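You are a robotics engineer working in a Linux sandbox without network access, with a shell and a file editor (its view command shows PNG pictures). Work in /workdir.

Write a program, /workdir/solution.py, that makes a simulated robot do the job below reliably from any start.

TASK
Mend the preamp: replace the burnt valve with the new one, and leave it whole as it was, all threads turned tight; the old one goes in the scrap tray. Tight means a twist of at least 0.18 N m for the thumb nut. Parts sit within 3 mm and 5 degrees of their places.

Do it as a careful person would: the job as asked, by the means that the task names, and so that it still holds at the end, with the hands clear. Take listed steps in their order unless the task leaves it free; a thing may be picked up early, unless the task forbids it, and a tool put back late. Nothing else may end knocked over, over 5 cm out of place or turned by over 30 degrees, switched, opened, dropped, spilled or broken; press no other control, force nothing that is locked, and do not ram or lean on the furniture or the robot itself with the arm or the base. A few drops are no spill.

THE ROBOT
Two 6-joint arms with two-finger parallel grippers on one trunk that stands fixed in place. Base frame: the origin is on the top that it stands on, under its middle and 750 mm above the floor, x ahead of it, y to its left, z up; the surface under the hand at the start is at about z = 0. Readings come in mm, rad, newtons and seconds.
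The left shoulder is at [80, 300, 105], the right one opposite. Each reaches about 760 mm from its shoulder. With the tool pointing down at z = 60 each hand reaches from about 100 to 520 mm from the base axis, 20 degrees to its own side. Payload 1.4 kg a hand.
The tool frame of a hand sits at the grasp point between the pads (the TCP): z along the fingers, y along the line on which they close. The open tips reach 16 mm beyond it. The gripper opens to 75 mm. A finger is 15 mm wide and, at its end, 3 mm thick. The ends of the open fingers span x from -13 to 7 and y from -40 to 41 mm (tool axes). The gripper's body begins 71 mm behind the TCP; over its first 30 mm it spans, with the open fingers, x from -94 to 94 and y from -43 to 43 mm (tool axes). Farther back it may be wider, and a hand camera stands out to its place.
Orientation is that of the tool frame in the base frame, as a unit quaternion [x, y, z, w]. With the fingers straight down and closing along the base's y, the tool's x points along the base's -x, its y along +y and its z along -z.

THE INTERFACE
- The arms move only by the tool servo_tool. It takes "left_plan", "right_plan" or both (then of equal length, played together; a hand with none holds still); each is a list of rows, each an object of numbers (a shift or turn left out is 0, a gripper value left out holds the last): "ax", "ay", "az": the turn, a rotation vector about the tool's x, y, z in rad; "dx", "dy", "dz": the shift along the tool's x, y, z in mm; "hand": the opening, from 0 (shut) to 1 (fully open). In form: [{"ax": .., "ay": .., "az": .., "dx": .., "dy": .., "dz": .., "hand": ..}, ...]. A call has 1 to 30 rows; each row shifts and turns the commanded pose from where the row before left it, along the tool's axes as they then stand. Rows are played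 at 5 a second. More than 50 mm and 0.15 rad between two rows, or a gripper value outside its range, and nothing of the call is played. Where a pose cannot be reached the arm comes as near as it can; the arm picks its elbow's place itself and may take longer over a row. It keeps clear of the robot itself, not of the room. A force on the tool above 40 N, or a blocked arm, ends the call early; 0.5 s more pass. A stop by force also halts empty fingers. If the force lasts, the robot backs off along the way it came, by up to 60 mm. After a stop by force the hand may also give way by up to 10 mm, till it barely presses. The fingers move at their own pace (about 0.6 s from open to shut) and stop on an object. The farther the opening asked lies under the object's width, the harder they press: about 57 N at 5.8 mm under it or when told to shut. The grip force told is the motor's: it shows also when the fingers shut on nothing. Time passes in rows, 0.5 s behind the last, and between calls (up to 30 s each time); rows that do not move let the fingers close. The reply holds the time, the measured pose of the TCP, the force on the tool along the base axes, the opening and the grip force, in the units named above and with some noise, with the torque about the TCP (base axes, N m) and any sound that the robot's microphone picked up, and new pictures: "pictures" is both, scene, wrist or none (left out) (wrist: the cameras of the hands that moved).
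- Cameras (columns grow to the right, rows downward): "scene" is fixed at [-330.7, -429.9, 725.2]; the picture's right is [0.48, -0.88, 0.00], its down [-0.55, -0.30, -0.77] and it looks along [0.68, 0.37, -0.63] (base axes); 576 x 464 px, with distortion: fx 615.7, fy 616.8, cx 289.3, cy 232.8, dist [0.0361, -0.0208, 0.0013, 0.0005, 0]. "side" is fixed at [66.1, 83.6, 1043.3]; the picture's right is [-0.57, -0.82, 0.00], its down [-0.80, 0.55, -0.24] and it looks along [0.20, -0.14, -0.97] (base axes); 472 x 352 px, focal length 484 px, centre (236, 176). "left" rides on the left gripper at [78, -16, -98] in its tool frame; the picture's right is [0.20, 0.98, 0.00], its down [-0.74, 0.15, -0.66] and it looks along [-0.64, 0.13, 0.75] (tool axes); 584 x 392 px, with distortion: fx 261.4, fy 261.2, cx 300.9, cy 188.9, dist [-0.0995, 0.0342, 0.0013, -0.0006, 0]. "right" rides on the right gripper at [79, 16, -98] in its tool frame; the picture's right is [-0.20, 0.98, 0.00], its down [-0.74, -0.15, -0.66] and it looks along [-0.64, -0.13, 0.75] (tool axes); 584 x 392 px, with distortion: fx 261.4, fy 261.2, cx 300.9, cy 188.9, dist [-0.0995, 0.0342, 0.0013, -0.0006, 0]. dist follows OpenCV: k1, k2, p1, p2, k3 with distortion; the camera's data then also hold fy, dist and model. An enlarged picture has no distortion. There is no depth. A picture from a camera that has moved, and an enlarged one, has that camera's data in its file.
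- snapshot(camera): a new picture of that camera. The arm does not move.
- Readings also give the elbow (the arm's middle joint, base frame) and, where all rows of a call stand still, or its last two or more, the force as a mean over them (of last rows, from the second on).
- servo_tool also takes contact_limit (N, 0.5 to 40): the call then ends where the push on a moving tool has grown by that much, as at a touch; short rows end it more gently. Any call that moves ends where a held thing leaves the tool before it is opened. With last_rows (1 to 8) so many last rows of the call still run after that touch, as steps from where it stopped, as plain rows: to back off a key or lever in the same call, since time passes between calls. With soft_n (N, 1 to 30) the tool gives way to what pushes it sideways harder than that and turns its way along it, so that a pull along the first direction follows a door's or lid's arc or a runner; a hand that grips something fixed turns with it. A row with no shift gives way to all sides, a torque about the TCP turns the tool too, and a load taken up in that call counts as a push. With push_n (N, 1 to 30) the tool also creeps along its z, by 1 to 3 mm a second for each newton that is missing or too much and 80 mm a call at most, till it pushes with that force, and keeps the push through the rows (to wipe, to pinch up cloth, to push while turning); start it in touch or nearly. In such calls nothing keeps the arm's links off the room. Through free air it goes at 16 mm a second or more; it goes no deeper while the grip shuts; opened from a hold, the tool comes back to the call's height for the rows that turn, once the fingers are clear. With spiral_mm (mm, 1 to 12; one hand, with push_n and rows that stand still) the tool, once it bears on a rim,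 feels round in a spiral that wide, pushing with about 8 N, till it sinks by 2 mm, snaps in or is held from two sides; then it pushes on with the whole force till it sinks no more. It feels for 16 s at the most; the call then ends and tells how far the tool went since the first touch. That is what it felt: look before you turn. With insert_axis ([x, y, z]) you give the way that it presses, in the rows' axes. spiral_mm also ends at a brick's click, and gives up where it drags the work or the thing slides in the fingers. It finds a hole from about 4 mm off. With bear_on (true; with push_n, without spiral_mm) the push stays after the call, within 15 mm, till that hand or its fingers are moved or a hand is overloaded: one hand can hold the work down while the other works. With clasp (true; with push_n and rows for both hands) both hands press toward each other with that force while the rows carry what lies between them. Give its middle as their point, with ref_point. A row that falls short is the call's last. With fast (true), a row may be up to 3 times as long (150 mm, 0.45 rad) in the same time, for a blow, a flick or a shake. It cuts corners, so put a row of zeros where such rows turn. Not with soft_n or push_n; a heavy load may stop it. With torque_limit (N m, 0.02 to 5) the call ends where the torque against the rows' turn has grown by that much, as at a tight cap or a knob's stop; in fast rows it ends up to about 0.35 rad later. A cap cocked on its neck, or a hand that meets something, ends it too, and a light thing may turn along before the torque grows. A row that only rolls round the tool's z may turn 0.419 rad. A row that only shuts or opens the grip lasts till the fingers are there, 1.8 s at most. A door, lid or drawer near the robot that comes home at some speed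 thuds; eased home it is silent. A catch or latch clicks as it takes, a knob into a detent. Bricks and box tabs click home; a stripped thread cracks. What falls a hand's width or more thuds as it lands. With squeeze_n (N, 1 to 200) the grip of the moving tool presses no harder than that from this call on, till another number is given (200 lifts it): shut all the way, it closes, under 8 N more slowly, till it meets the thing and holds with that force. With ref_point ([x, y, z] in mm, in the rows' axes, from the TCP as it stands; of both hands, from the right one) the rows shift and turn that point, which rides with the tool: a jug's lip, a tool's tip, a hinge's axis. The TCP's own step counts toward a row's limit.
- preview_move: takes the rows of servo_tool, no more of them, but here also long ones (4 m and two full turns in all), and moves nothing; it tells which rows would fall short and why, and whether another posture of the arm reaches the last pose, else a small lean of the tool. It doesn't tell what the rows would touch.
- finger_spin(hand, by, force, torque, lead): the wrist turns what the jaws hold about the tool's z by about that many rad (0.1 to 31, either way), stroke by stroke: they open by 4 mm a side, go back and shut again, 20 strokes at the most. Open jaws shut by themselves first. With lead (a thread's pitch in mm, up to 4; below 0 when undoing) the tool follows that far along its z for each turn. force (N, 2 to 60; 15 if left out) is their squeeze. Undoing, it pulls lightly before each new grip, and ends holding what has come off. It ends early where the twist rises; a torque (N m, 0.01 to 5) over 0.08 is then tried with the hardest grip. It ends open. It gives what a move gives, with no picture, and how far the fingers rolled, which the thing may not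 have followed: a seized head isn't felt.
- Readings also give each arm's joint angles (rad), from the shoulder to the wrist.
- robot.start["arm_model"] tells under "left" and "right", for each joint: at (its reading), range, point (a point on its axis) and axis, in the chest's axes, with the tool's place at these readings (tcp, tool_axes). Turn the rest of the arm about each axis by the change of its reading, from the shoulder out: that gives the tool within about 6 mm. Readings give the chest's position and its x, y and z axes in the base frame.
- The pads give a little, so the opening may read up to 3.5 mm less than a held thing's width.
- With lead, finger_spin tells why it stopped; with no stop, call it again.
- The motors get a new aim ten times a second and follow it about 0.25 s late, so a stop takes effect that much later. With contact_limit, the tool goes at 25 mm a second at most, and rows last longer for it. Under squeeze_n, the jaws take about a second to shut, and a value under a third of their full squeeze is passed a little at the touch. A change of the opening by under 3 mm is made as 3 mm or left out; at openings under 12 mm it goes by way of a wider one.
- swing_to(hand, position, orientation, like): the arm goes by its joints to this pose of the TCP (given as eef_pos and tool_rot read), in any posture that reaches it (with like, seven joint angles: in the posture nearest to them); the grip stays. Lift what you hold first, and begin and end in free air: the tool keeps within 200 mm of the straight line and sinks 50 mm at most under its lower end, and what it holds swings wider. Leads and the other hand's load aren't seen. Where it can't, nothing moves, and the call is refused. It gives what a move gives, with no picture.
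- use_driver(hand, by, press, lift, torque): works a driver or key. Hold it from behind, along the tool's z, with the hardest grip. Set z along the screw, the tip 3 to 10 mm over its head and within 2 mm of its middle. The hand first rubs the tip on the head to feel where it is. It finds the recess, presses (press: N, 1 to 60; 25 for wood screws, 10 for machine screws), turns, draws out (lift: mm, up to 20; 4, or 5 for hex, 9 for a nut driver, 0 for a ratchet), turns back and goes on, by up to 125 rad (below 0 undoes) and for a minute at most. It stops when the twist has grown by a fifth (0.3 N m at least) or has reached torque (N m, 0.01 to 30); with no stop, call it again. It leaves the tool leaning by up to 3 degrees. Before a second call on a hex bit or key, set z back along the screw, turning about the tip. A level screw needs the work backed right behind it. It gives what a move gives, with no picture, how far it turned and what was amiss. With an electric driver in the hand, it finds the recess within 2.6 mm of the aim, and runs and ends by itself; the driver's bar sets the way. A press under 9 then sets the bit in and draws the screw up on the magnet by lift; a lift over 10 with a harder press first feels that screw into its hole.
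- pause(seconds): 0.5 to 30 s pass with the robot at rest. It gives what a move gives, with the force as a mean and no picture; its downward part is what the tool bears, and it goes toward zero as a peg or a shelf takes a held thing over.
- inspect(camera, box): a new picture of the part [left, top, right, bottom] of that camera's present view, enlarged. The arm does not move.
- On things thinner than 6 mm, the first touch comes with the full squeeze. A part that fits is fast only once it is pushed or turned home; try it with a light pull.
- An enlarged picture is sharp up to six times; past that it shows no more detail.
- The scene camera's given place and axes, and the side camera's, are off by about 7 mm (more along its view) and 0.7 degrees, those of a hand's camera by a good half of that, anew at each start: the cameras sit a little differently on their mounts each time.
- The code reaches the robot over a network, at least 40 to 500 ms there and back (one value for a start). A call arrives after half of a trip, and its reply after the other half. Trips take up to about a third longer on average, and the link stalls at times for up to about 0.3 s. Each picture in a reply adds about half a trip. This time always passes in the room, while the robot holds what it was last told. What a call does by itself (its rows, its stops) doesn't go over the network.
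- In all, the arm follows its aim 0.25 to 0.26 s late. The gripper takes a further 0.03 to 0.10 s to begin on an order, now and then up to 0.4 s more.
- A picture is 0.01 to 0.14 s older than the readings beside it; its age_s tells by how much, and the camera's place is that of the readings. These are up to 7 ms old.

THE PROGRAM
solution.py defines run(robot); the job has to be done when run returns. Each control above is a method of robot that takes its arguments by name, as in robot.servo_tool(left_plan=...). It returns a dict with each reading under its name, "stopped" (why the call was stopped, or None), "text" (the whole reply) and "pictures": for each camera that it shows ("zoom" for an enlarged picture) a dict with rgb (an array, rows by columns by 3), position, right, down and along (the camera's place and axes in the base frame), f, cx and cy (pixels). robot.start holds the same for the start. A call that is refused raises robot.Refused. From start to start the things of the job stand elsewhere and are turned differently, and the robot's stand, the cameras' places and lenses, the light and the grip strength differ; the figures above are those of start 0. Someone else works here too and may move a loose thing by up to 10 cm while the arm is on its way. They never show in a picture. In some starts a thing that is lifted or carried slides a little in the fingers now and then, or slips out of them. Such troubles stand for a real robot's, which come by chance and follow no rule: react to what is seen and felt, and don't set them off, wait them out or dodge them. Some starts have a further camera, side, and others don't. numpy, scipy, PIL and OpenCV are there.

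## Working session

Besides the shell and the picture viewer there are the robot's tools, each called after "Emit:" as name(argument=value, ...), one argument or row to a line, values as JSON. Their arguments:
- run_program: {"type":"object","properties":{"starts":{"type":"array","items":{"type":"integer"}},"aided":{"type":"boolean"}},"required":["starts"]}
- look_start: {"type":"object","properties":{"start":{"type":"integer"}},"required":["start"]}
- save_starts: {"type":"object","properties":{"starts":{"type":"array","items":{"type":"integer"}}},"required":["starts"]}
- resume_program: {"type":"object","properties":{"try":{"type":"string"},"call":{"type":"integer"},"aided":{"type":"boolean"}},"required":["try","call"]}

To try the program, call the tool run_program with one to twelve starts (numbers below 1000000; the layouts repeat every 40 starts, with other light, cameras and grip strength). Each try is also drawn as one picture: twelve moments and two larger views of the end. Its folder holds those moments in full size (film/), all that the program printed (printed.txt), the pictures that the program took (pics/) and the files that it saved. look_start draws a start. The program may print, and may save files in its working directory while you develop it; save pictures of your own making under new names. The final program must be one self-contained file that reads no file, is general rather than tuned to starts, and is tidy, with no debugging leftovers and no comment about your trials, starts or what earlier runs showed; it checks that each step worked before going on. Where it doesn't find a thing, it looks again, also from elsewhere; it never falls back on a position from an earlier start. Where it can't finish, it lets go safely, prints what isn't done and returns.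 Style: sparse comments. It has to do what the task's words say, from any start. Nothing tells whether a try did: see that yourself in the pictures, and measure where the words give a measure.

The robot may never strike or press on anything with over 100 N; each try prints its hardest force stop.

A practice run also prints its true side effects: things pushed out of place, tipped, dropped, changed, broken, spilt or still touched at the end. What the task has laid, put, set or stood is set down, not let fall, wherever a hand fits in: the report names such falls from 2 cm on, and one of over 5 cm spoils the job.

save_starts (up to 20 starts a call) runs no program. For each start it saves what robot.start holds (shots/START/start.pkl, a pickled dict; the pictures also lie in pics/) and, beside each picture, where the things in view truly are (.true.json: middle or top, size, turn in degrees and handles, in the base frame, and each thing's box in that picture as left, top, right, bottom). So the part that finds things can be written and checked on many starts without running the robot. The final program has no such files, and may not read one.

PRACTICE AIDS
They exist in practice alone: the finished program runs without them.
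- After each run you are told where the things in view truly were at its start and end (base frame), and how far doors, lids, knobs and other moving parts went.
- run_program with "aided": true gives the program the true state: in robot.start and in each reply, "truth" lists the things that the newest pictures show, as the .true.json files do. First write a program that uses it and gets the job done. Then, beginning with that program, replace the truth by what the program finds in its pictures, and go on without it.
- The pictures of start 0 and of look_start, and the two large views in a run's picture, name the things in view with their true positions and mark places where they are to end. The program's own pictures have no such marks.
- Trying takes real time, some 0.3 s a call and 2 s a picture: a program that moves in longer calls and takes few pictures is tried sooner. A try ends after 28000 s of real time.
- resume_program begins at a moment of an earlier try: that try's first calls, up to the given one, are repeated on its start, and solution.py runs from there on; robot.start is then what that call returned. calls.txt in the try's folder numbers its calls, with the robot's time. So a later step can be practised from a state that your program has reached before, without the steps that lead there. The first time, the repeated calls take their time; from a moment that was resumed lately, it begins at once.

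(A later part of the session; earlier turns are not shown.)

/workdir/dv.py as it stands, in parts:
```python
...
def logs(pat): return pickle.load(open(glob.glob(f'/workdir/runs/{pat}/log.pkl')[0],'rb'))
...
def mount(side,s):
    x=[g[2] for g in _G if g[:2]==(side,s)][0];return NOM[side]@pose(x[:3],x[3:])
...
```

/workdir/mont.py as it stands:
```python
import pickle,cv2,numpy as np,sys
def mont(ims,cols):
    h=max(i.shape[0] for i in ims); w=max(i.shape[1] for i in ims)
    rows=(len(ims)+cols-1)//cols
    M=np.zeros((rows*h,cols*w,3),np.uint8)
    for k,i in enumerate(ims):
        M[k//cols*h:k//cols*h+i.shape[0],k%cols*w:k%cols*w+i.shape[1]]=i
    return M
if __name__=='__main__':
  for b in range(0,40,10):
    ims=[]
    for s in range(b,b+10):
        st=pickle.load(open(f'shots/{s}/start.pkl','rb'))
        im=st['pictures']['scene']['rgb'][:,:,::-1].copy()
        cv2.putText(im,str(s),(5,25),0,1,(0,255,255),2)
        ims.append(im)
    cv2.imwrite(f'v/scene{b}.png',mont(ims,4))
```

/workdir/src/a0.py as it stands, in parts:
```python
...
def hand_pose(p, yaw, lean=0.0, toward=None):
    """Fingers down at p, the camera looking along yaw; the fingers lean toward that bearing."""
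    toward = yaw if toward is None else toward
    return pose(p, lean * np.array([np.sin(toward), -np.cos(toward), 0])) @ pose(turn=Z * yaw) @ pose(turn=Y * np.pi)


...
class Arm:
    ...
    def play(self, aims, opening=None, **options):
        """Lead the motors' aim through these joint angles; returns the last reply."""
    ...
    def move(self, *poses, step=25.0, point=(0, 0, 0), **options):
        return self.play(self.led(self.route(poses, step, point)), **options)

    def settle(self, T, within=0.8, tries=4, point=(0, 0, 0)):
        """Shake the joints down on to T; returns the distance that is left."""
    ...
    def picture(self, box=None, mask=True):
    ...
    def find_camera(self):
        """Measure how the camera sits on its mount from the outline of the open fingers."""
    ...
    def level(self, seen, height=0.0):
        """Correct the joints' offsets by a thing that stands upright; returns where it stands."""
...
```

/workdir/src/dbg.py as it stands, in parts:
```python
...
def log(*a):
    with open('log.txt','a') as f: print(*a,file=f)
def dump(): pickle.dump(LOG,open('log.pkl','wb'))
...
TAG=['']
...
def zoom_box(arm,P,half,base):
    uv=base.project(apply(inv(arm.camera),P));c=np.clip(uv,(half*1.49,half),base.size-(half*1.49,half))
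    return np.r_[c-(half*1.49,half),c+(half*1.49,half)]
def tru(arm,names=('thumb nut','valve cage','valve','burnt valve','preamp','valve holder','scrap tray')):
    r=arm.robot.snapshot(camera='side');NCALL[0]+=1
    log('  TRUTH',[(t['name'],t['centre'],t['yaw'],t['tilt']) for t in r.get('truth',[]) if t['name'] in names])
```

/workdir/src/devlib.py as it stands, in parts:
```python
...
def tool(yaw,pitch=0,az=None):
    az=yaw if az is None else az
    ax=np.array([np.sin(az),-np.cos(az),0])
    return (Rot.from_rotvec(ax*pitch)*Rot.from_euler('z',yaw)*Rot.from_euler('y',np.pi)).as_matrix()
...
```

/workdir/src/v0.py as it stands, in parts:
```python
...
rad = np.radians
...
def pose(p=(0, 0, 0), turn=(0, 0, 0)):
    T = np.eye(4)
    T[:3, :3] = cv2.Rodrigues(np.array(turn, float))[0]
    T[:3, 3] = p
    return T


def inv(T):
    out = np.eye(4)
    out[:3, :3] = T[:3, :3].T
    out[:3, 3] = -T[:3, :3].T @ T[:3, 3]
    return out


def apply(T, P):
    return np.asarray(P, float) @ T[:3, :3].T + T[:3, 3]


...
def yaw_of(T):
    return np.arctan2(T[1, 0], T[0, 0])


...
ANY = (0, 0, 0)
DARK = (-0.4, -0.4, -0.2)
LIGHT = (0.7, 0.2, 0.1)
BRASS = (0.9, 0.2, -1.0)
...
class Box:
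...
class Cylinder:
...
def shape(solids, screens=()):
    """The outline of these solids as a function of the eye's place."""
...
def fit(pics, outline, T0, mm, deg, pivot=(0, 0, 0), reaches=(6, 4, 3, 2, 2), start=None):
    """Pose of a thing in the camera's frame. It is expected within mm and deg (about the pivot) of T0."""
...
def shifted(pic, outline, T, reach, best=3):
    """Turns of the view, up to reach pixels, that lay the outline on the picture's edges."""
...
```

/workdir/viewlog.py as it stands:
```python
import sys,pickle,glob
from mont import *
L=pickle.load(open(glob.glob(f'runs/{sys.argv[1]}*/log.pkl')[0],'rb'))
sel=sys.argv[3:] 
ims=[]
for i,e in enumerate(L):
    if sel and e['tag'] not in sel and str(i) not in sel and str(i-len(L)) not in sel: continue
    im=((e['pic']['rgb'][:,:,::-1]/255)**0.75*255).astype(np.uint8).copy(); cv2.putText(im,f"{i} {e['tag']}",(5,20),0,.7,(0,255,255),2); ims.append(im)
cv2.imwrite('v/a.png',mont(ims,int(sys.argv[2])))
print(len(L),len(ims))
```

View /workdir/v/a.png

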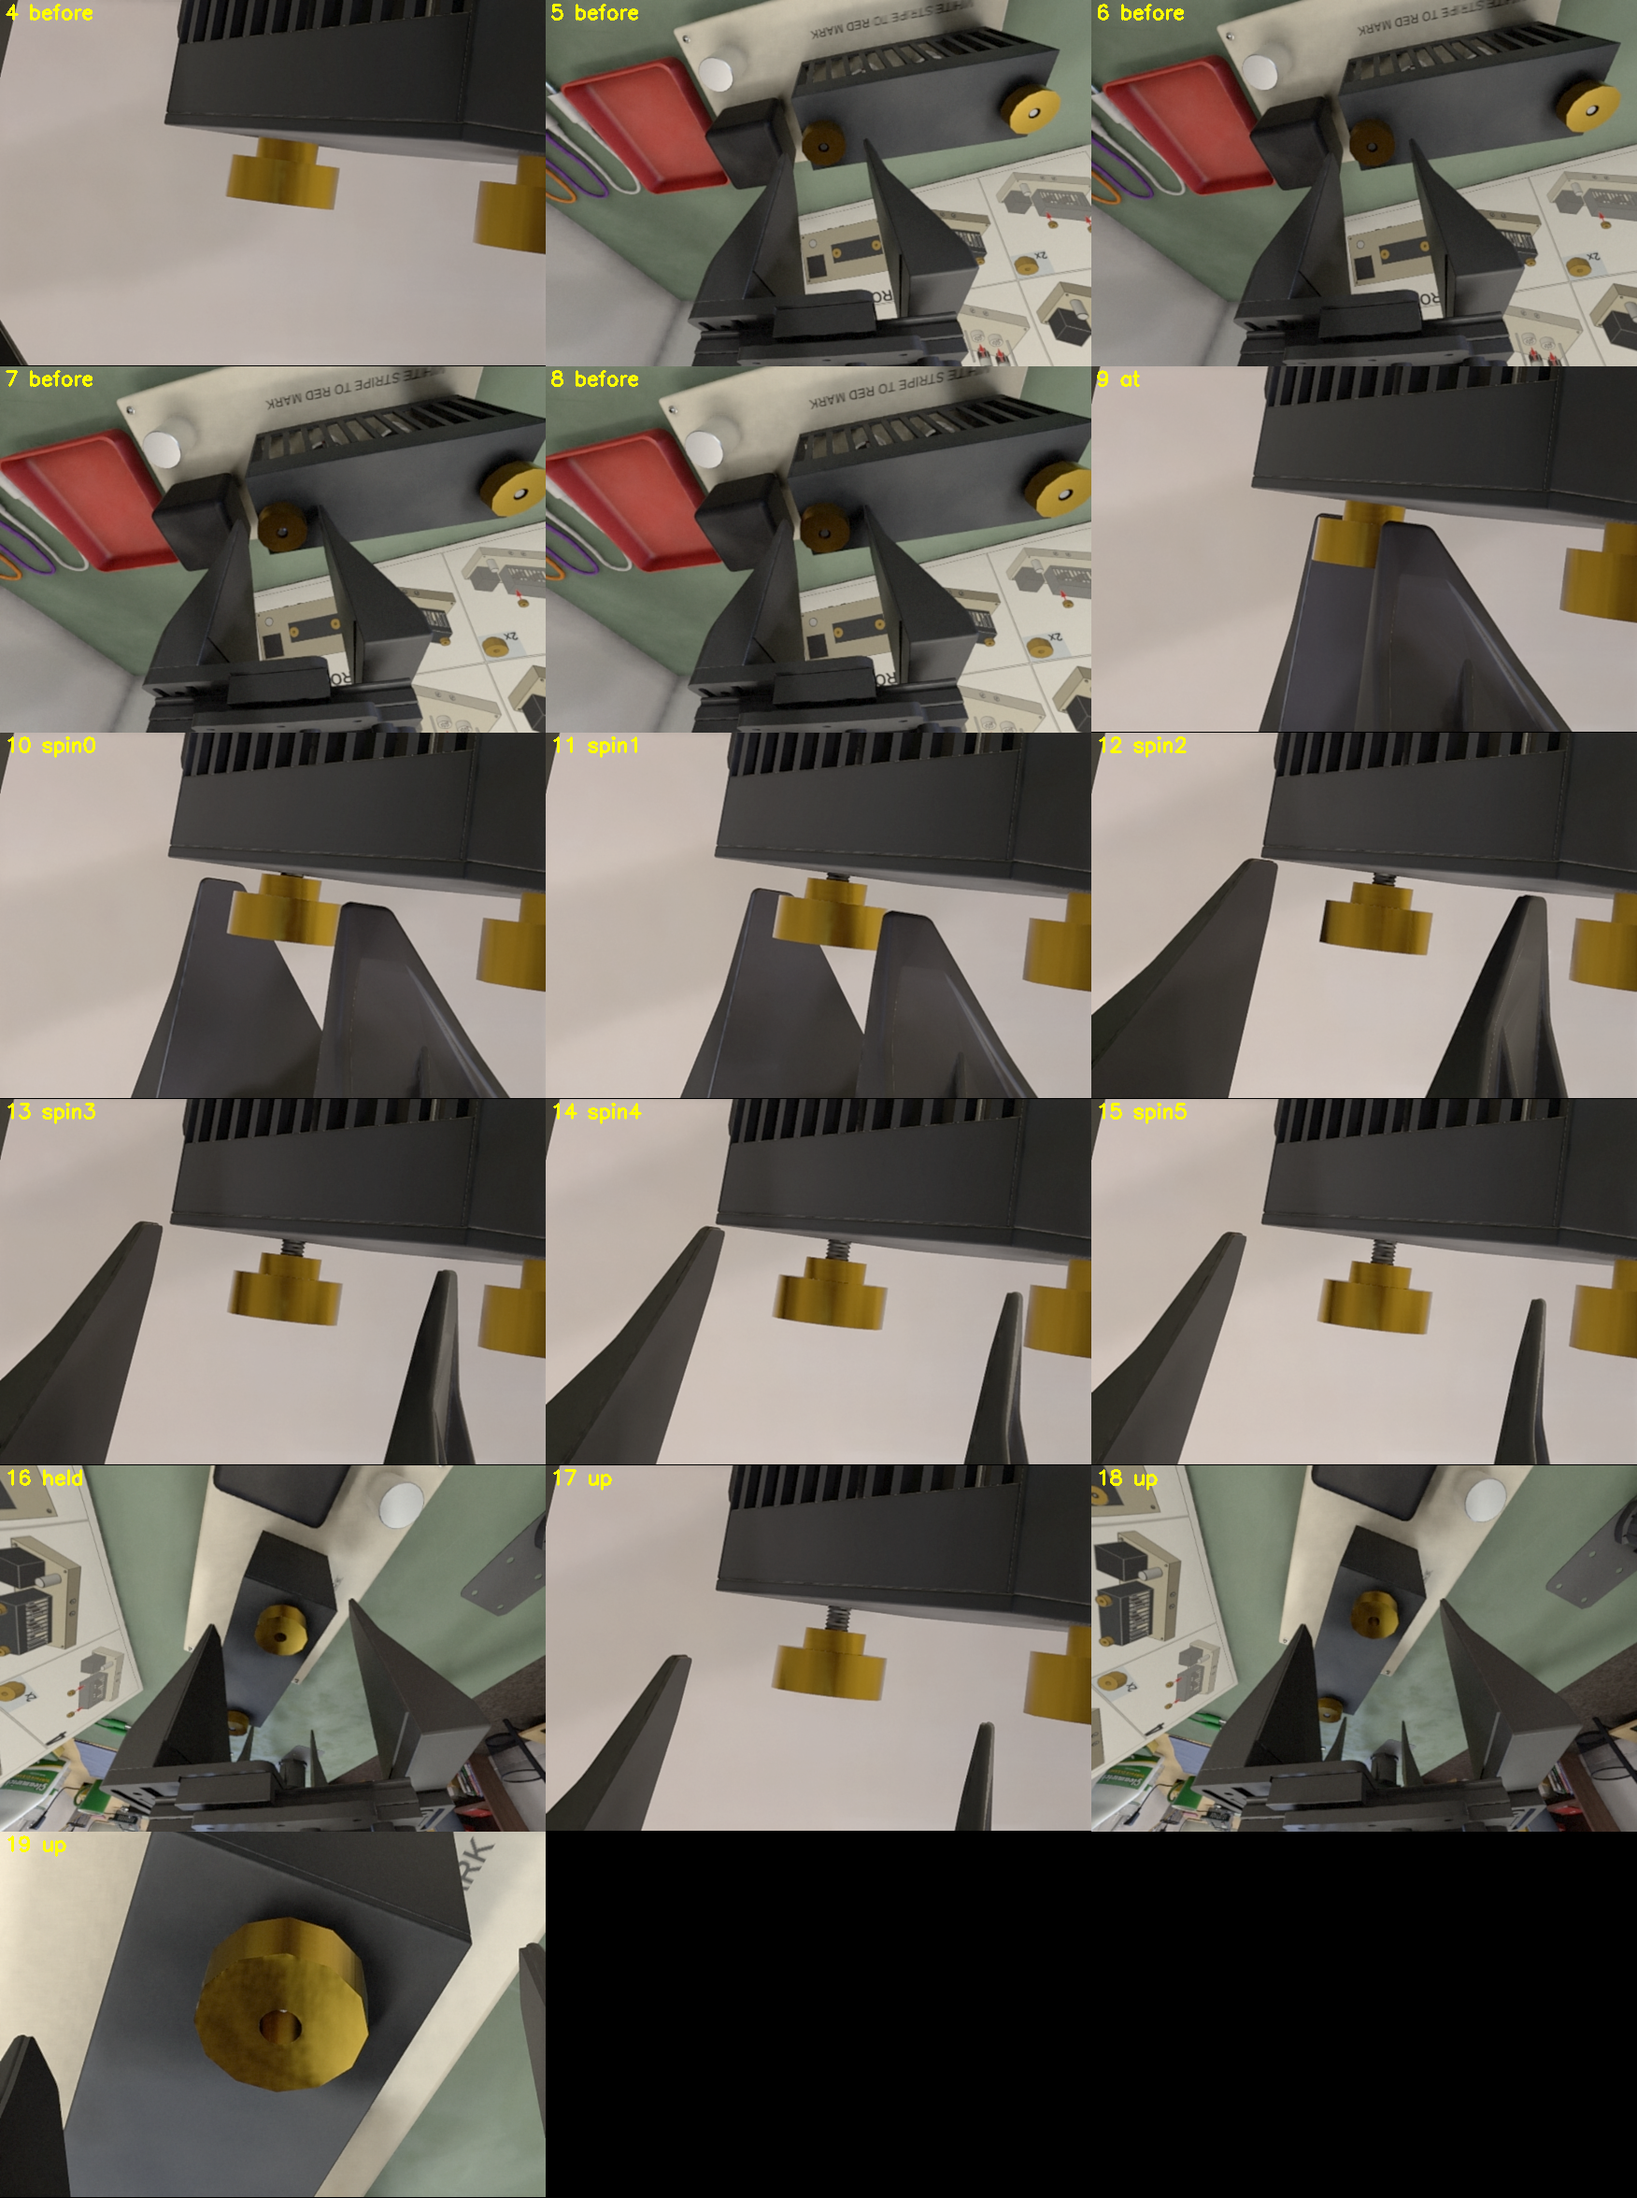

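```bash
cd /workdir && cat > src/e2.py <<'EOF'

BODY=[Box((-130,-75,2),(130,75,36),LIGHT,2.7,creases=False,foot=False),Box((62.4,-4.7,30),(120,59.9,87.8),DARK,6,creases=False,foot=False),Cylinder(91,-42.2,12,36,76.5,ANY,foot=False,sides=False)]
CAGE=Box((-114.9,-27.8,35.9),(34.9,27.8,114),DARK)
NUTS=[Cylinder(x,0,13.2,119.2,129.1,BRASS) for x in (-101,21)]
def fix(arm,W,solids,wide=False,screens=()):
    pic=arm.picture();out=shape(solids,screens);T0=inv(arm.camera)@W
    f=max((fit([pic],out,T0,10,4,pivot=inv(T0)[:3,3],reaches=(8,6,4,3,2,2),start=T) for T in shifted(pic,out,T0,40 if wide else 12,4 if wide else 2)),key=lambda f:f.count)
    W2=arm.level(f.T);pic.entry['T']=f.T
    log('fix',arm.side,TAG[0],'%.2f'%f.share,f.count,'W',W2[:3,3],np.degrees(yaw_of(W2)),'tool in W',(inv(W2)@arm.tool)[:3,3],'z',np.degrees((inv(W2)@arm.tool)[:2,2]),'off',np.degrees(arm.offset))
    return W2,pic
def run(robot):
  try:
    import time,os;t0=time.time();log(os.getcwd(),os.path.exists('/workdir/dv.py'))
    rd=dict(robot.start);R=Arm(robot,'right',rd);L=Arm(robot,'left',rd)
    t=[t for t in robot.start['truth'] if t['name']=='preamp'][0];W=pose(t['centre'][:2]+[0],Z*rad(t['yaw']))
    log(R.find_camera(),L.find_camera(),R.mount[:3,3],L.mount[:3,3])
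    R.move(pose(Z*30)@R.tool,hand_pose((260,-300,165),0),hand_pose((200,-200,168),rad(20)))
    ALL=BODY+[CAGE]+NUTS;SOME=BODY+[CAGE]+NUTS[:1]
    W,_=fix(R,W,ALL,True)
    L.move(pose(Z*30)@L.tool,hand_pose((250,200,165),rad(-40)),hand_pose((200,30,90),rad(-70),rad(35)))
    WL,lp=fix(L,W,ALL,True)
    def watch(tag,P=(21,0,128),half=25):
        TAG[0]=tag;L.picture(zoom_box(L,apply(WL,P),half,lp))
    at=lambda z,a:W@hand_pose((21,0,z),rad(a))
    arc=lambda z0,z1,a0,a1:[at(z,a) for z,a in zip(np.linspace(z0,z1,3),np.linspace(a0,a1,3))]
    A0,A1=50,170
    R.move(at(155,A0),opening=42)
    W,_=fix(R,W,ALL)
    R.move(at(134,A0),step=4)
    W,_=fix(R,W,ALL)
    z=134
    for k in range(50):
        R.play([R.aim],0)
        z0=R.tool[2,3]
        R.move(*arc(z+6,z+6,A0,A1));z+=1/3
        rise=R.tool[2,3]-z
        log('stroke',k,'rise',rise,R.tool[2,3]-z0,(inv(W)@R.tool)[:3,3],time.time()-t0)
        if k in(0,1,2) or k>=30 and k%2==0: watch('s%d'%k)
        if rise>3.5:
            R.move(at(z+15,A1),step=4)
            if R.tool[2,3]-z>9:break
        R.play([R.aim],40)
        R.move(*arc(z,z,A1,A0))
        if k%6==0: W,_=fix(R,W,SOME);tru(R,('thumb nut','preamp'))
    watch('off');tru(R,('thumb nut','preamp'))
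    R.move(at(z+20,A1));R.settle(at(z+20,A1));W,p=fix(R,W,SOME);TAG[0]='held';R.picture(zoom_box(R,apply(R.tool,(0,0,15)),45,p));watch('held')
  finally: dump()
EOF
cat src/v0.py src/a0.py src/dbg.py src/e2.py > solution.py
```

```text
(no output)
```

Emit:
run_program(
  starts=[8],
  aided=true,
)

```text
start 8: the program ran to its end; ended at 230 s after 105 calls; force stops 0; side effects: cage nut is still touched; picture: runs/008_start8/film.png
truly, at the start (base frame, mm): preamp middle [275.0, -154.0, 64.0], turned -88.0 degrees; valve cage middle [274.0, -114.0, 75.0], turned -88.0 degrees; valve middle [273.0, -88.0, 73.0], turned -88.0 degrees; valve middle [301.0, 227.0, 42.0], turned -95.0 degrees; thumb nut middle [272.0, -53.0, 121.0], turned -88.0 degrees; thumb nut middle [276.0, -175.0, 121.0], turned -88.0 degrees; burnt valve middle [274.0, -140.0, 73.0], turned -88.0 degrees; scrap tray inside top [300.0, -368.0, 4.0], turned -90.0 degrees; green plug middle [452.0, 309.0, 7.0], turned -90.0 degrees; red lead middle [334.0, 329.0, 4.0]; green plug middle [452.0, 349.0, 7.0], turned -90.0 degrees; valve holder middle [301.0, 227.0, 10.0], turned -95.0 degrees; blue lead middle [334.0, 389.0, 4.0]; scrap tray middle [300.0, -368.0, 15.0], turned -90.0 degrees; red plug middle [242.0, 309.0, 7.0], turned -90.0 degrees; red plug middle [242.0, 349.0, 7.0], turned -90.0 degrees
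truly, at the end (base frame, mm): preamp middle [275.0, -154.0, 64.0], turned -88.0 degrees; valve cage middle [274.0, -114.0, 75.0], turned -88.0 degrees; valve middle [273.0, -88.0, 73.0], turned -88.0 degrees; valve middle [301.0, 227.0, 42.0], turned -95.0 degrees; thumb nut middle [272.0, -53.0, 121.0], turned -88.0 degrees; thumb nut middle [273.0, -179.0, 144.0], turned 36.0 degrees; burnt valve middle [274.0, -140.0, 73.0], turned -88.0 degrees; valve holder middle [301.0, 227.0, 10.0], turned -95.0 degrees; scrap tray middle [300.0, -368.0, 15.0], turned -90.0 degrees; red plug middle [242.0, 309.0, 7.0], turned -90.0 degrees; leaflet middle [537.0, -45.0, 133.0], turned -80.0 degrees; white plug middle [242.0, -461.0, 7.0], turned -90.0 degrees; red plug middle [242.0, 349.0, 7.0], turned -90.0 degrees; red lead middle [334.0, 329.0, 4.0]; blue plug middle [242.0, 369.0, 7.0], turned -90.0 degrees; white plug middle [242.0, -501.0, 7.0], turned -90.0 degrees
```

```bash
cd /workdir; head -1 runs/008*/log.txt; grep -E "^stroke|TRUTH|^fix" runs/008*/log.txt | cut -c1-170; tail -22 runs/008*/log.txt | grep servo | cut -c1-200;  python3 viewlog.py 008 3 s0 s2 off held
```

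```text
/workdir/runs/008_start8 True
fix right  0.95 294 W [ 281.37 -149.54   -0.  ] -86.43223833767549 tool in W [ 37.93 -80.14 167.79] z [-2.66  1.21] off [-0.   -0.14 -0.04 -2.   -1.65  0.  ]
fix left  0.84 248 W [ 269.33 -160.32    0.  ] -90.85128103628067 tool in W [-188.44  -73.41   87.13] z [30.77 11.27] off [-0.    0.2   0.32 -0.65 -0.29  0.07]
fix right  0.88 269 W [ 281.6  -150.89    0.  ] -86.66330555158416 tool in W [ 20.06   0.31 154.13] z [ 0.11 -0.3 ] off [-0.   -0.04  0.06 -2.01 -1.6   0.  ]
fix right  0.85 218 W [ 283.29 -151.28   -0.  ] -86.6449404912411 tool in W [ 21.4   -1.14 133.96] z [0.19 0.02] off [-0.   -0.11 -0.01 -2.14 -1.3   0.  ]
stroke 0 rise 0.42125429225481525 1.3583479092015125 [ 20.64   0.66 134.75] 49.94164752960205
fix right s0 0.88 176 W [ 283.39 -151.18   -0.  ] -86.62885069047175 tool in W [ 21.68  -0.15 133.34] z [ 0.01 -0.11] off [-0.   -0.11 -0.01 -2.13 -1.4   0.  ]
  TRUTH [('preamp', [275.0, -154.0, 64.0], -88.0, 0), ('thumb nut', [272.0, -53.0, 121.0], -88.0, 0), ('thumb nut', [276.0, -175.0, 122.0], 32.0, 0)]
stroke 1 rise 0.16992211826482162 1.8202965519970178 [ 19.76   0.57 134.84] 83.80180406570435
stroke 2 rise 0.2774590778507786 1.2793597423159895 [ 20.65   0.95 135.28] 121.33472037315369
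stroke 3 rise 0.7616155554635782 1.5794929526162775 [ 20.07   0.92 136.09] 159.39382934570312
stroke 4 rise 0.6537172457122722 1.640550222962787 [ 19.43   0.52 136.32] 192.85118198394775
stroke 5 rise 0.8855571969130835 1.4550537549853573 [ 19.55   0.34 136.89] 226.54840207099915
stroke 6 rise 1.6903448568137662 1.8259588555473272 [ 18.53   1.19 138.02] 262.07456707954407
fix right s2 0.87 174 W [ 282.68 -151.35    0.  ] -86.68463639773033 tool in W [ 22.43   0.56 136.8 ] z [ 0.31 -0.17] off [-0.   -0.18 -0.07 -2.08 -1.42  0.  ]
  TRUTH [('preamp', [275.0, -154.0, 64.0], -88.0, 0), ('thumb nut', [272.0, -53.0, 121.0], -88.0, 0), ('thumb nut', [276.0, -175.0, 124.0], 36.0, 0)]
stroke 7 rise 2.140702601115578 1.78868237603848 [ 19.12   1.18 138.81] 296.7450349330902
stroke 8 rise 1.2382979178333358 1.2188958771520504 [ 19.42   1.02 138.24] 324.97422337532043
stroke 9 rise 1.3638337668323004 1.5081039843809663 [ 21.31   1.27 138.7 ] 350.995991230011
stroke 10 rise 1.3737042074322972 1.1191709825968985 [ 20.83   0.78 139.04] 379.0166916847229
stroke 11 rise 0.9388016881353565 0.9052838127880136 [ 18.68   1.59 138.94] 405.31320357322693
stroke 12 rise 1.8247624958530366 1.2246167915494652 [ 19.65   1.56 140.16] 430.7198963165283
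fix right s2 0.87 175 W [ 283.04 -151.68   -0.  ] -86.73015085761664 tool in W [ 23.4   -0.11 139.03] z [ 0.21 -0.11] off [-0.   -0.11 -0.01 -2.19 -1.33  0.  ]
  TRUTH [('preamp', [275.0, -154.0, 64.0], -88.0, 0), ('thumb nut', [272.0, -53.0, 121.0], -88.0, 0), ('thumb nut', [276.0, -175.0, 126.0], 36.0, 0)]
stroke 13 rise 1.6911952128837413 1.3361622043864543 [ 19.24   0.99 140.36] 457.2810719013214
stroke 14 rise 2.7654592552202075 1.255851763523168 [ 18.69   2.06 141.77] 483.5602283477783
stroke 15 rise 2.8189001556725657 1.635179804005105 [ 19.46   1.47 142.15] 510.0360281467438
stroke 16 rise 3.5247257799805425 1.190949377893844 [ 18.84   2.03 143.19] 543.0670096874237
stroke 17 rise 3.853677752979962 1.3038490057521983 [ 19.03   1.71 143.85] 574.3904795646667
stroke 18 rise 8.063491674809825 5.39590300170866 [ 18.13   2.1  148.4 ] 602.5444574356079
  TRUTH [('preamp', [275.0, -154.0, 64.0], -88.0, 0), ('thumb nut', [272.0, -53.0, 121.0], -88.0, 0), ('thumb nut', [275.0, -178.0, 143.0], 37.0, 1)]
fix right off 1.00 235 W [ 283.44 -151.4     0.  ] -86.4361705488131 tool in W [ 21.69  -1.44 159.54] z [-0.01 -0.33] off [-0.   -0.05  0.05 -2.03 -1.46  0.  ]
  84 servo_ {'right_plan': 1} t 189.8 tool [ 285.7  -174.31  142.  ] F [1.1 1.3 1.4] T [-0.09  0.04  0.03] w 25.2 59.5  
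  85 servo_ {'right_plan': 19} t 194.2 tool [ 286.14 -170.37  143.19] F [-0.8  1.9 -2.1] T [-0.08 -0.51 -0.07] w 25.2 59.8  
  86 servo_ {'right_plan': 3} t 195.4 tool [ 285.6  -170.83  143.56] F [ -2.1  -1.5 -15.4] T [-0.02 -0.3  -0.02] w 25.2 60.1  
  87 servo_ {'right_plan': 1} t 196.4 tool [ 287.01 -170.28  158.6 ] F [ 1.   0.2 -0.9] T [ 0.03  0.02 -0.01] w 40.1 0.1  
  88 servo_ {'right_plan': 19} t 200.8 tool [ 284.46 -174.12  142.37] F [1.2 0.3 0.7] T [-0.02 -0.04  0.04] w 40.1 0.0  
  89 servo_ {'right_plan': 1} t 201.8 tool [ 284.83 -173.45  142.55] F [1.3 1.7 1.8] T [-0.01  0.03  0.04] w 25.2 59.4  
  90 servo_ {'right_plan': 19} t 206.2 tool [ 285.83 -170.58  143.85] F [ 2.1  1.2 -1.5] T [-0.1   0.13 -0.05] w 25.2 59.8  
  91 servo_ {'right_plan': 3} t 207.4 tool [ 285.7  -171.79  144.29] F [ -2.3  -2.6 -17. ] T [-0.02 -0.35 -0.01] w 25.2 59.7  
  92 servo_ {'right_plan': 1} t 208.4 tool [ 285.69 -172.55  155.28] F [-0.3  0.3 -2. ] T [ 0.   -0.02 -0.01] w 40.1 0.0  
  93 servo_ {'right_plan': 19} t 212.8 tool [ 285.67 -175.23  142.53] F [0.4 0.3 1.2] T [-0.03  0.    0.05] w 40.1 0.0  
  94 servo_ {'right_plan': 1} t 213.8 tool [ 286.12 -173.96  143.  ] F [0.7 0.9 0.9] T [0.01 0.03 0.01] w 25.0 60.5  
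  95 servo_ {'right_plan': 19} t 218.3 tool [ 286.17 -169.65  148.4 ] F [2.2 1.2 1.1] T [ 0.01  0.04 -0.03] w 25.0 60.1  
  96 servo_ {'right_plan': 2} t 219.3 tool [ 284.75 -171.74  159.45] F [-0.1 -0.1 -0.7] T [ 0.01 -0.01  0.04] w 25.0 59.8  
  99 servo_ {'right_plan': 1} t 220.4 tool [ 285.07 -171.5   164.68] F [-0.8 -0.9 -0.8] T [0.02 0.02 0.  ] w 25.0 59.5  
  100 servo_ {'right_plan': 12} t 223.4 tool [ 285.89 -172.63  163.6 ] F [-0.5  1.1 -0.3] T [0.   0.01 0.  ] w 25.0 60.1  
  101 servo_ {'right_plan': 12} t 226.4 tool [ 283.82 -173.4   160.1 ] F [ 0.2 -0.2  0.4] T [ 0.    0.   -0.03] w 25.0 59.9  
  102 servo_ {'right_plan': 12} t 229.4 tool [ 284.23 -172.95  160.01] F [ 0.3 -0.5  0. ] T [-0.02  0.02 -0.01] w 25.0 59.9  
16 9
```

View /workdir/v/a.png

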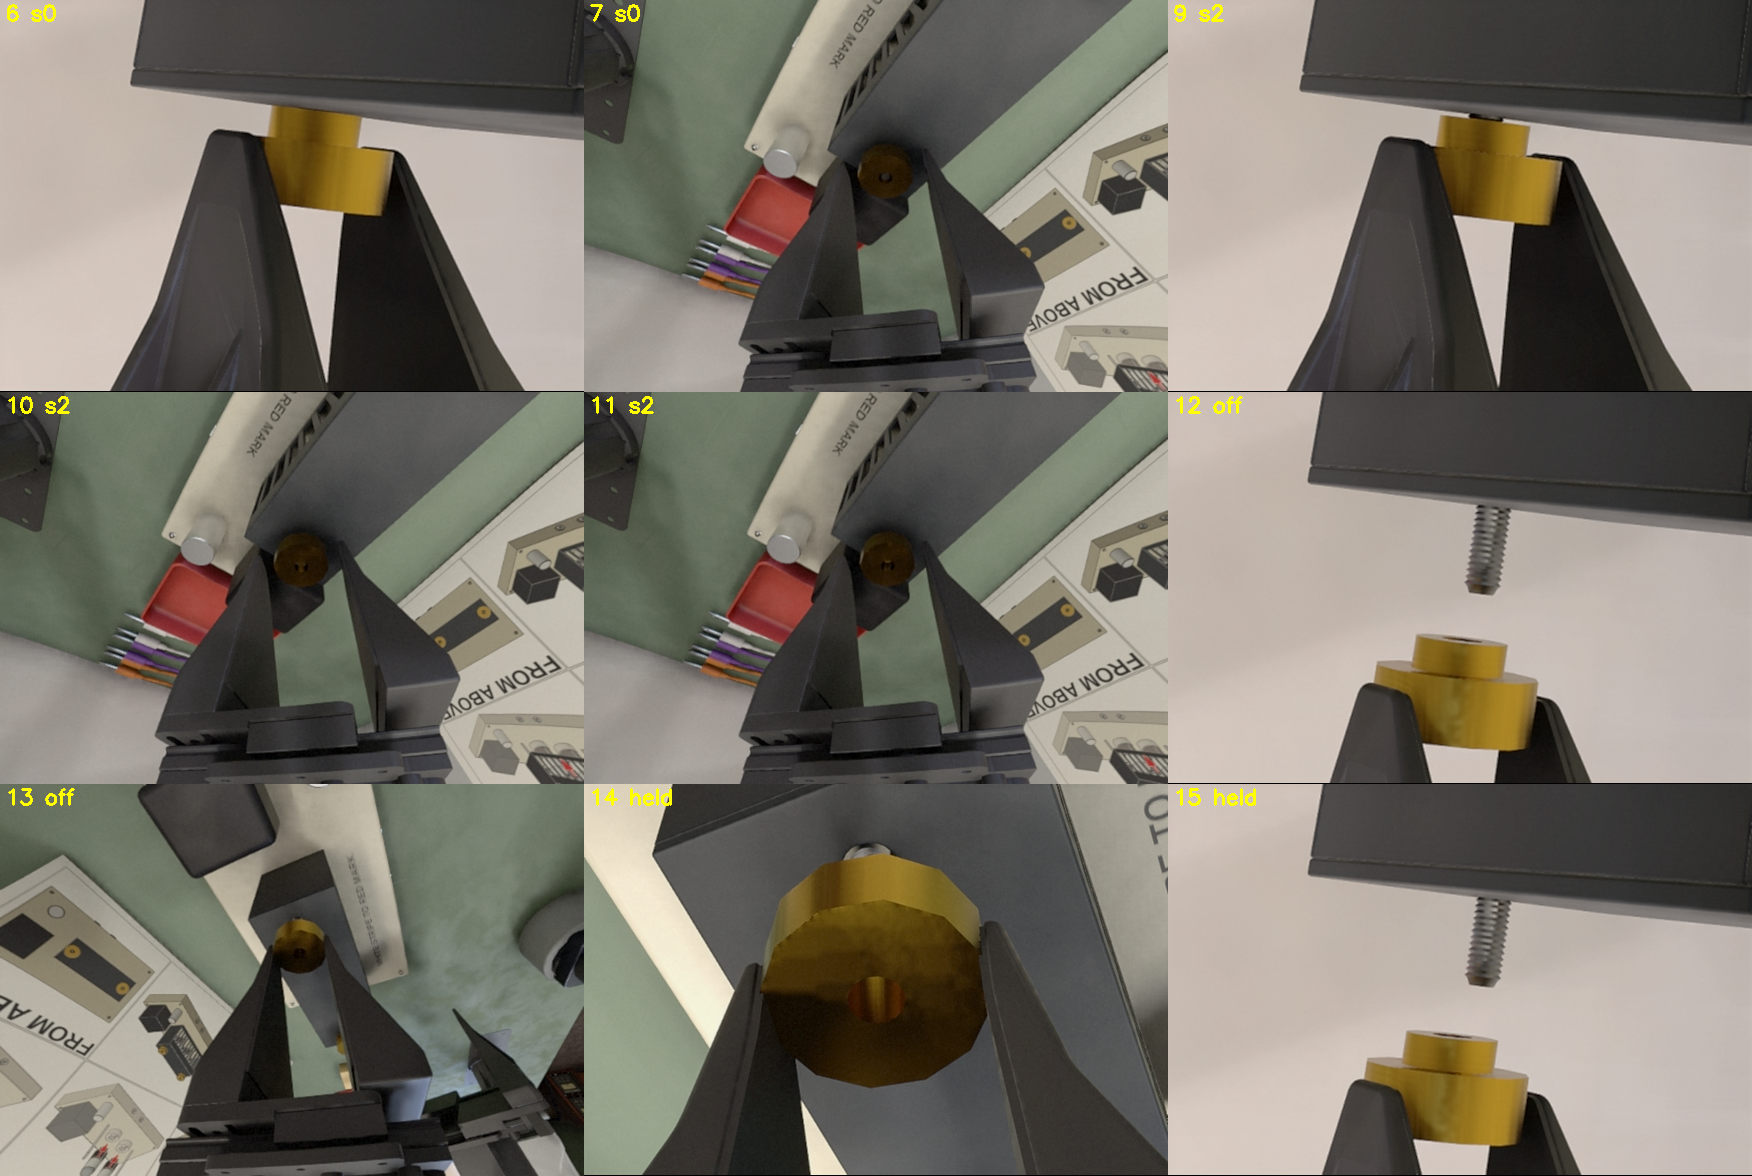

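```bash
cd /workdir && for d in runs/00[4-8]*; do echo $d $(stat -c %y $d/solution.py | cut -c12-19) $(stat -c %y $d/film.png | cut -c12-19) $(tail -1 $d/calls.txt) pics $(ls $d/pics/*.png | wc -l); done; ls -l --time-style=full-iso runs/007_start8/pics/*.png | awk '{print $7,$9}' | cut -c1-8,19-; nproc; ps aux --sort=-%cpu | head -4 | cut -c1-150
```

```text
runs/004_start0 12:37:45 00:00:00 37 47.4 s snapshot pics 24
runs/005_start1 12:40:59 00:00:00 58 67.8 s snapshot pics 33
runs/005_start2 12:40:59 00:00:00 58 81.3 s snapshot pics 33
runs/005_start8 12:41:00 00:00:00 58 63.2 s snapshot pics 33
runs/005_start9 12:40:59 00:00:00 58 64.2 s snapshot pics 33
runs/006_start1 12:52:02 00:00:00 34 45.7 s servo_tool pics 4
runs/006_start8 12:52:01 00:00:00 34 43.6 s servo_tool pics 4
runs/007_start8 12:56:36 00:00:00 40 406.0 s inspect pics 30
runs/008_start8 13:16:02 00:00:00 105 229.7 s inspect pics 24
00:00:00 runs/007_start8/pics/000_left.png
00:00:00 runs/007_start8/pics/000_right.png
00:00:00 runs/007_start8/pics/000_scene.png
00:00:00 runs/007_start8/pics/000_side.png
00:00:00 runs/007_start8/pics/001_right.png
00:00:00 runs/007_start8/pics/002_left.png
00:00:00 runs/007_start8/pics/004_right.png
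00:00:00 runs/007_start8/pics/007_left.png
00:00:00 runs/007_start8/pics/008_zoom.png
00:00:00 runs/007_start8/pics/010_right.png
00:00:00 runs/007_start8/pics/014_right.png
00:00:00 runs/007_start8/pics/016_right.png
00:00:00 runs/007_start8/pics/019_right.png
00:00:00 runs/007_start8/pics/020_zoom.png
00:00:00 runs/007_start8/pics/023_side.png
00:00:00 runs/007_start8/pics/024_zoom.png
00:00:00 runs/007_start8/pics/027_side.png
00:00:00 runs/007_start8/pics/028_zoom.png
00:00:00 runs/007_start8/pics/031_side.png
00:00:00 runs/007_start8/pics/032_zoom.png
00:00:00 runs/007_start8/pics/035_side.png
00:00:00 runs/007_start8/pics/036_zoom.png
00:00:00 runs/007_start8/pics/039_side.png
00:00:00 runs/007_start8/pics/040_zoom.png
00:00:00 runs/007_start8/pics/043_side.png
00:00:00 runs/007_start8/pics/044_zoom.png
00:00:00 runs/007_start8/pics/045_right.png
00:00:00 runs/007_start8/pics/047_zoom.png
00:00:00 runs/007_start8/pics/048_right.png
00:00:00 runs/007_start8/pics/049_zoom.png
2
USER       PID %CPU %MEM    VSZ   RSS TTY      STAT START   TIME COMMAND
agent     2155  7.6  0.0   5640  2884 ?        S    13:27   0:00 bash /dev/fd/3
root         1  0.3  0.3  64828 12756 ?        S<Ll 12:21   0:14 /process_api --firecracker-init --addr 0.0.0.0:2024 --max-ws-buffer-size 32768 --bloc
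```

```bash
cd /workdir && python3 - <<'EOF'
from dv import *
L=logs('005_start8')
for i,e in enumerate(L): print(i,{k:(v if isinstance(v,str) else '') for k,v in e.items() if k in('tag','side','name')}, end=' ')
print(L[0].keys())
EOF
ls runs/005_start8/pics | grep png | tr '\n' ' '
```

```text
0 {'tag': 'f', 'side': 'right'} 1 {'tag': 'fz', 'side': 'right'} 2 {'tag': 'f', 'side': 'right'} 3 {'tag': 'fz', 'side': 'right'} 4 {'tag': 'f', 'side': 'right'} 5 {'tag': 'fz', 'side': 'right'} 6 {'tag': 'f', 'side': 'right'} 7 {'tag': 'fz', 'side': 'right'} 8 {'tag': 'f', 'side': 'left'} 9 {'tag': 'fz', 'side': 'left'} 10 {'tag': 'f', 'side': 'left'} 11 {'tag': 'fz', 'side': 'left'} 12 {'tag': 'f', 'side': 'left'} 13 {'tag': 'fz', 'side': 'left'} 14 {'tag': 'f', 'side': 'left'} 15 {'tag': 'fz', 'side': 'left'} 16 {'tag': 'ov1', 'side': 'right'} 17 {'tag': 'ov2', 'side': 'right'} 18 {'tag': 'n1', 'side': 'right'} 19 {'tag': 'n1c', 'side': 'right'} 20 {'tag': 'n1', 'side': 'right'} 21 {'tag': 'n1d', 'side': 'right'} 22 {'tag': 'n1', 'side': 'right'} 23 {'tag': 'n2', 'side': 'right'} 24 {'tag': 'c2', 'side': 'right'} 25 {'tag': 'ov1', 'side': 'right'} 26 {'tag': 'l3', 'side': 'left'} 27 {'tag': 'l4', 'side': 'left'} 28 {'tag': 'l5', 'side': 'left'} dict_keys(['tag', 'cam', 'pic', 'truth', 'read', 'cmd', 'side'])
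000_left.png 000_right.png 000_scene.png 000_side.png 007_right.png 008_zoom.png 011_right.png 012_zoom.png 014_right.png 015_zoom.png 017_right.png 018_zoom.png 023_left.png 024_zoom.png 027_left.png 028_zoom.png 030_left.png 031_zoom.png 033_left.png 034_zoom.png 038_right.png 040_right.png 043_right.png 045_right.png 048_right.png 050_right.png 052_right.png 055_right.png 057_right.png 060_right.png 064_left.png 066_left.png 068_left.png 
```

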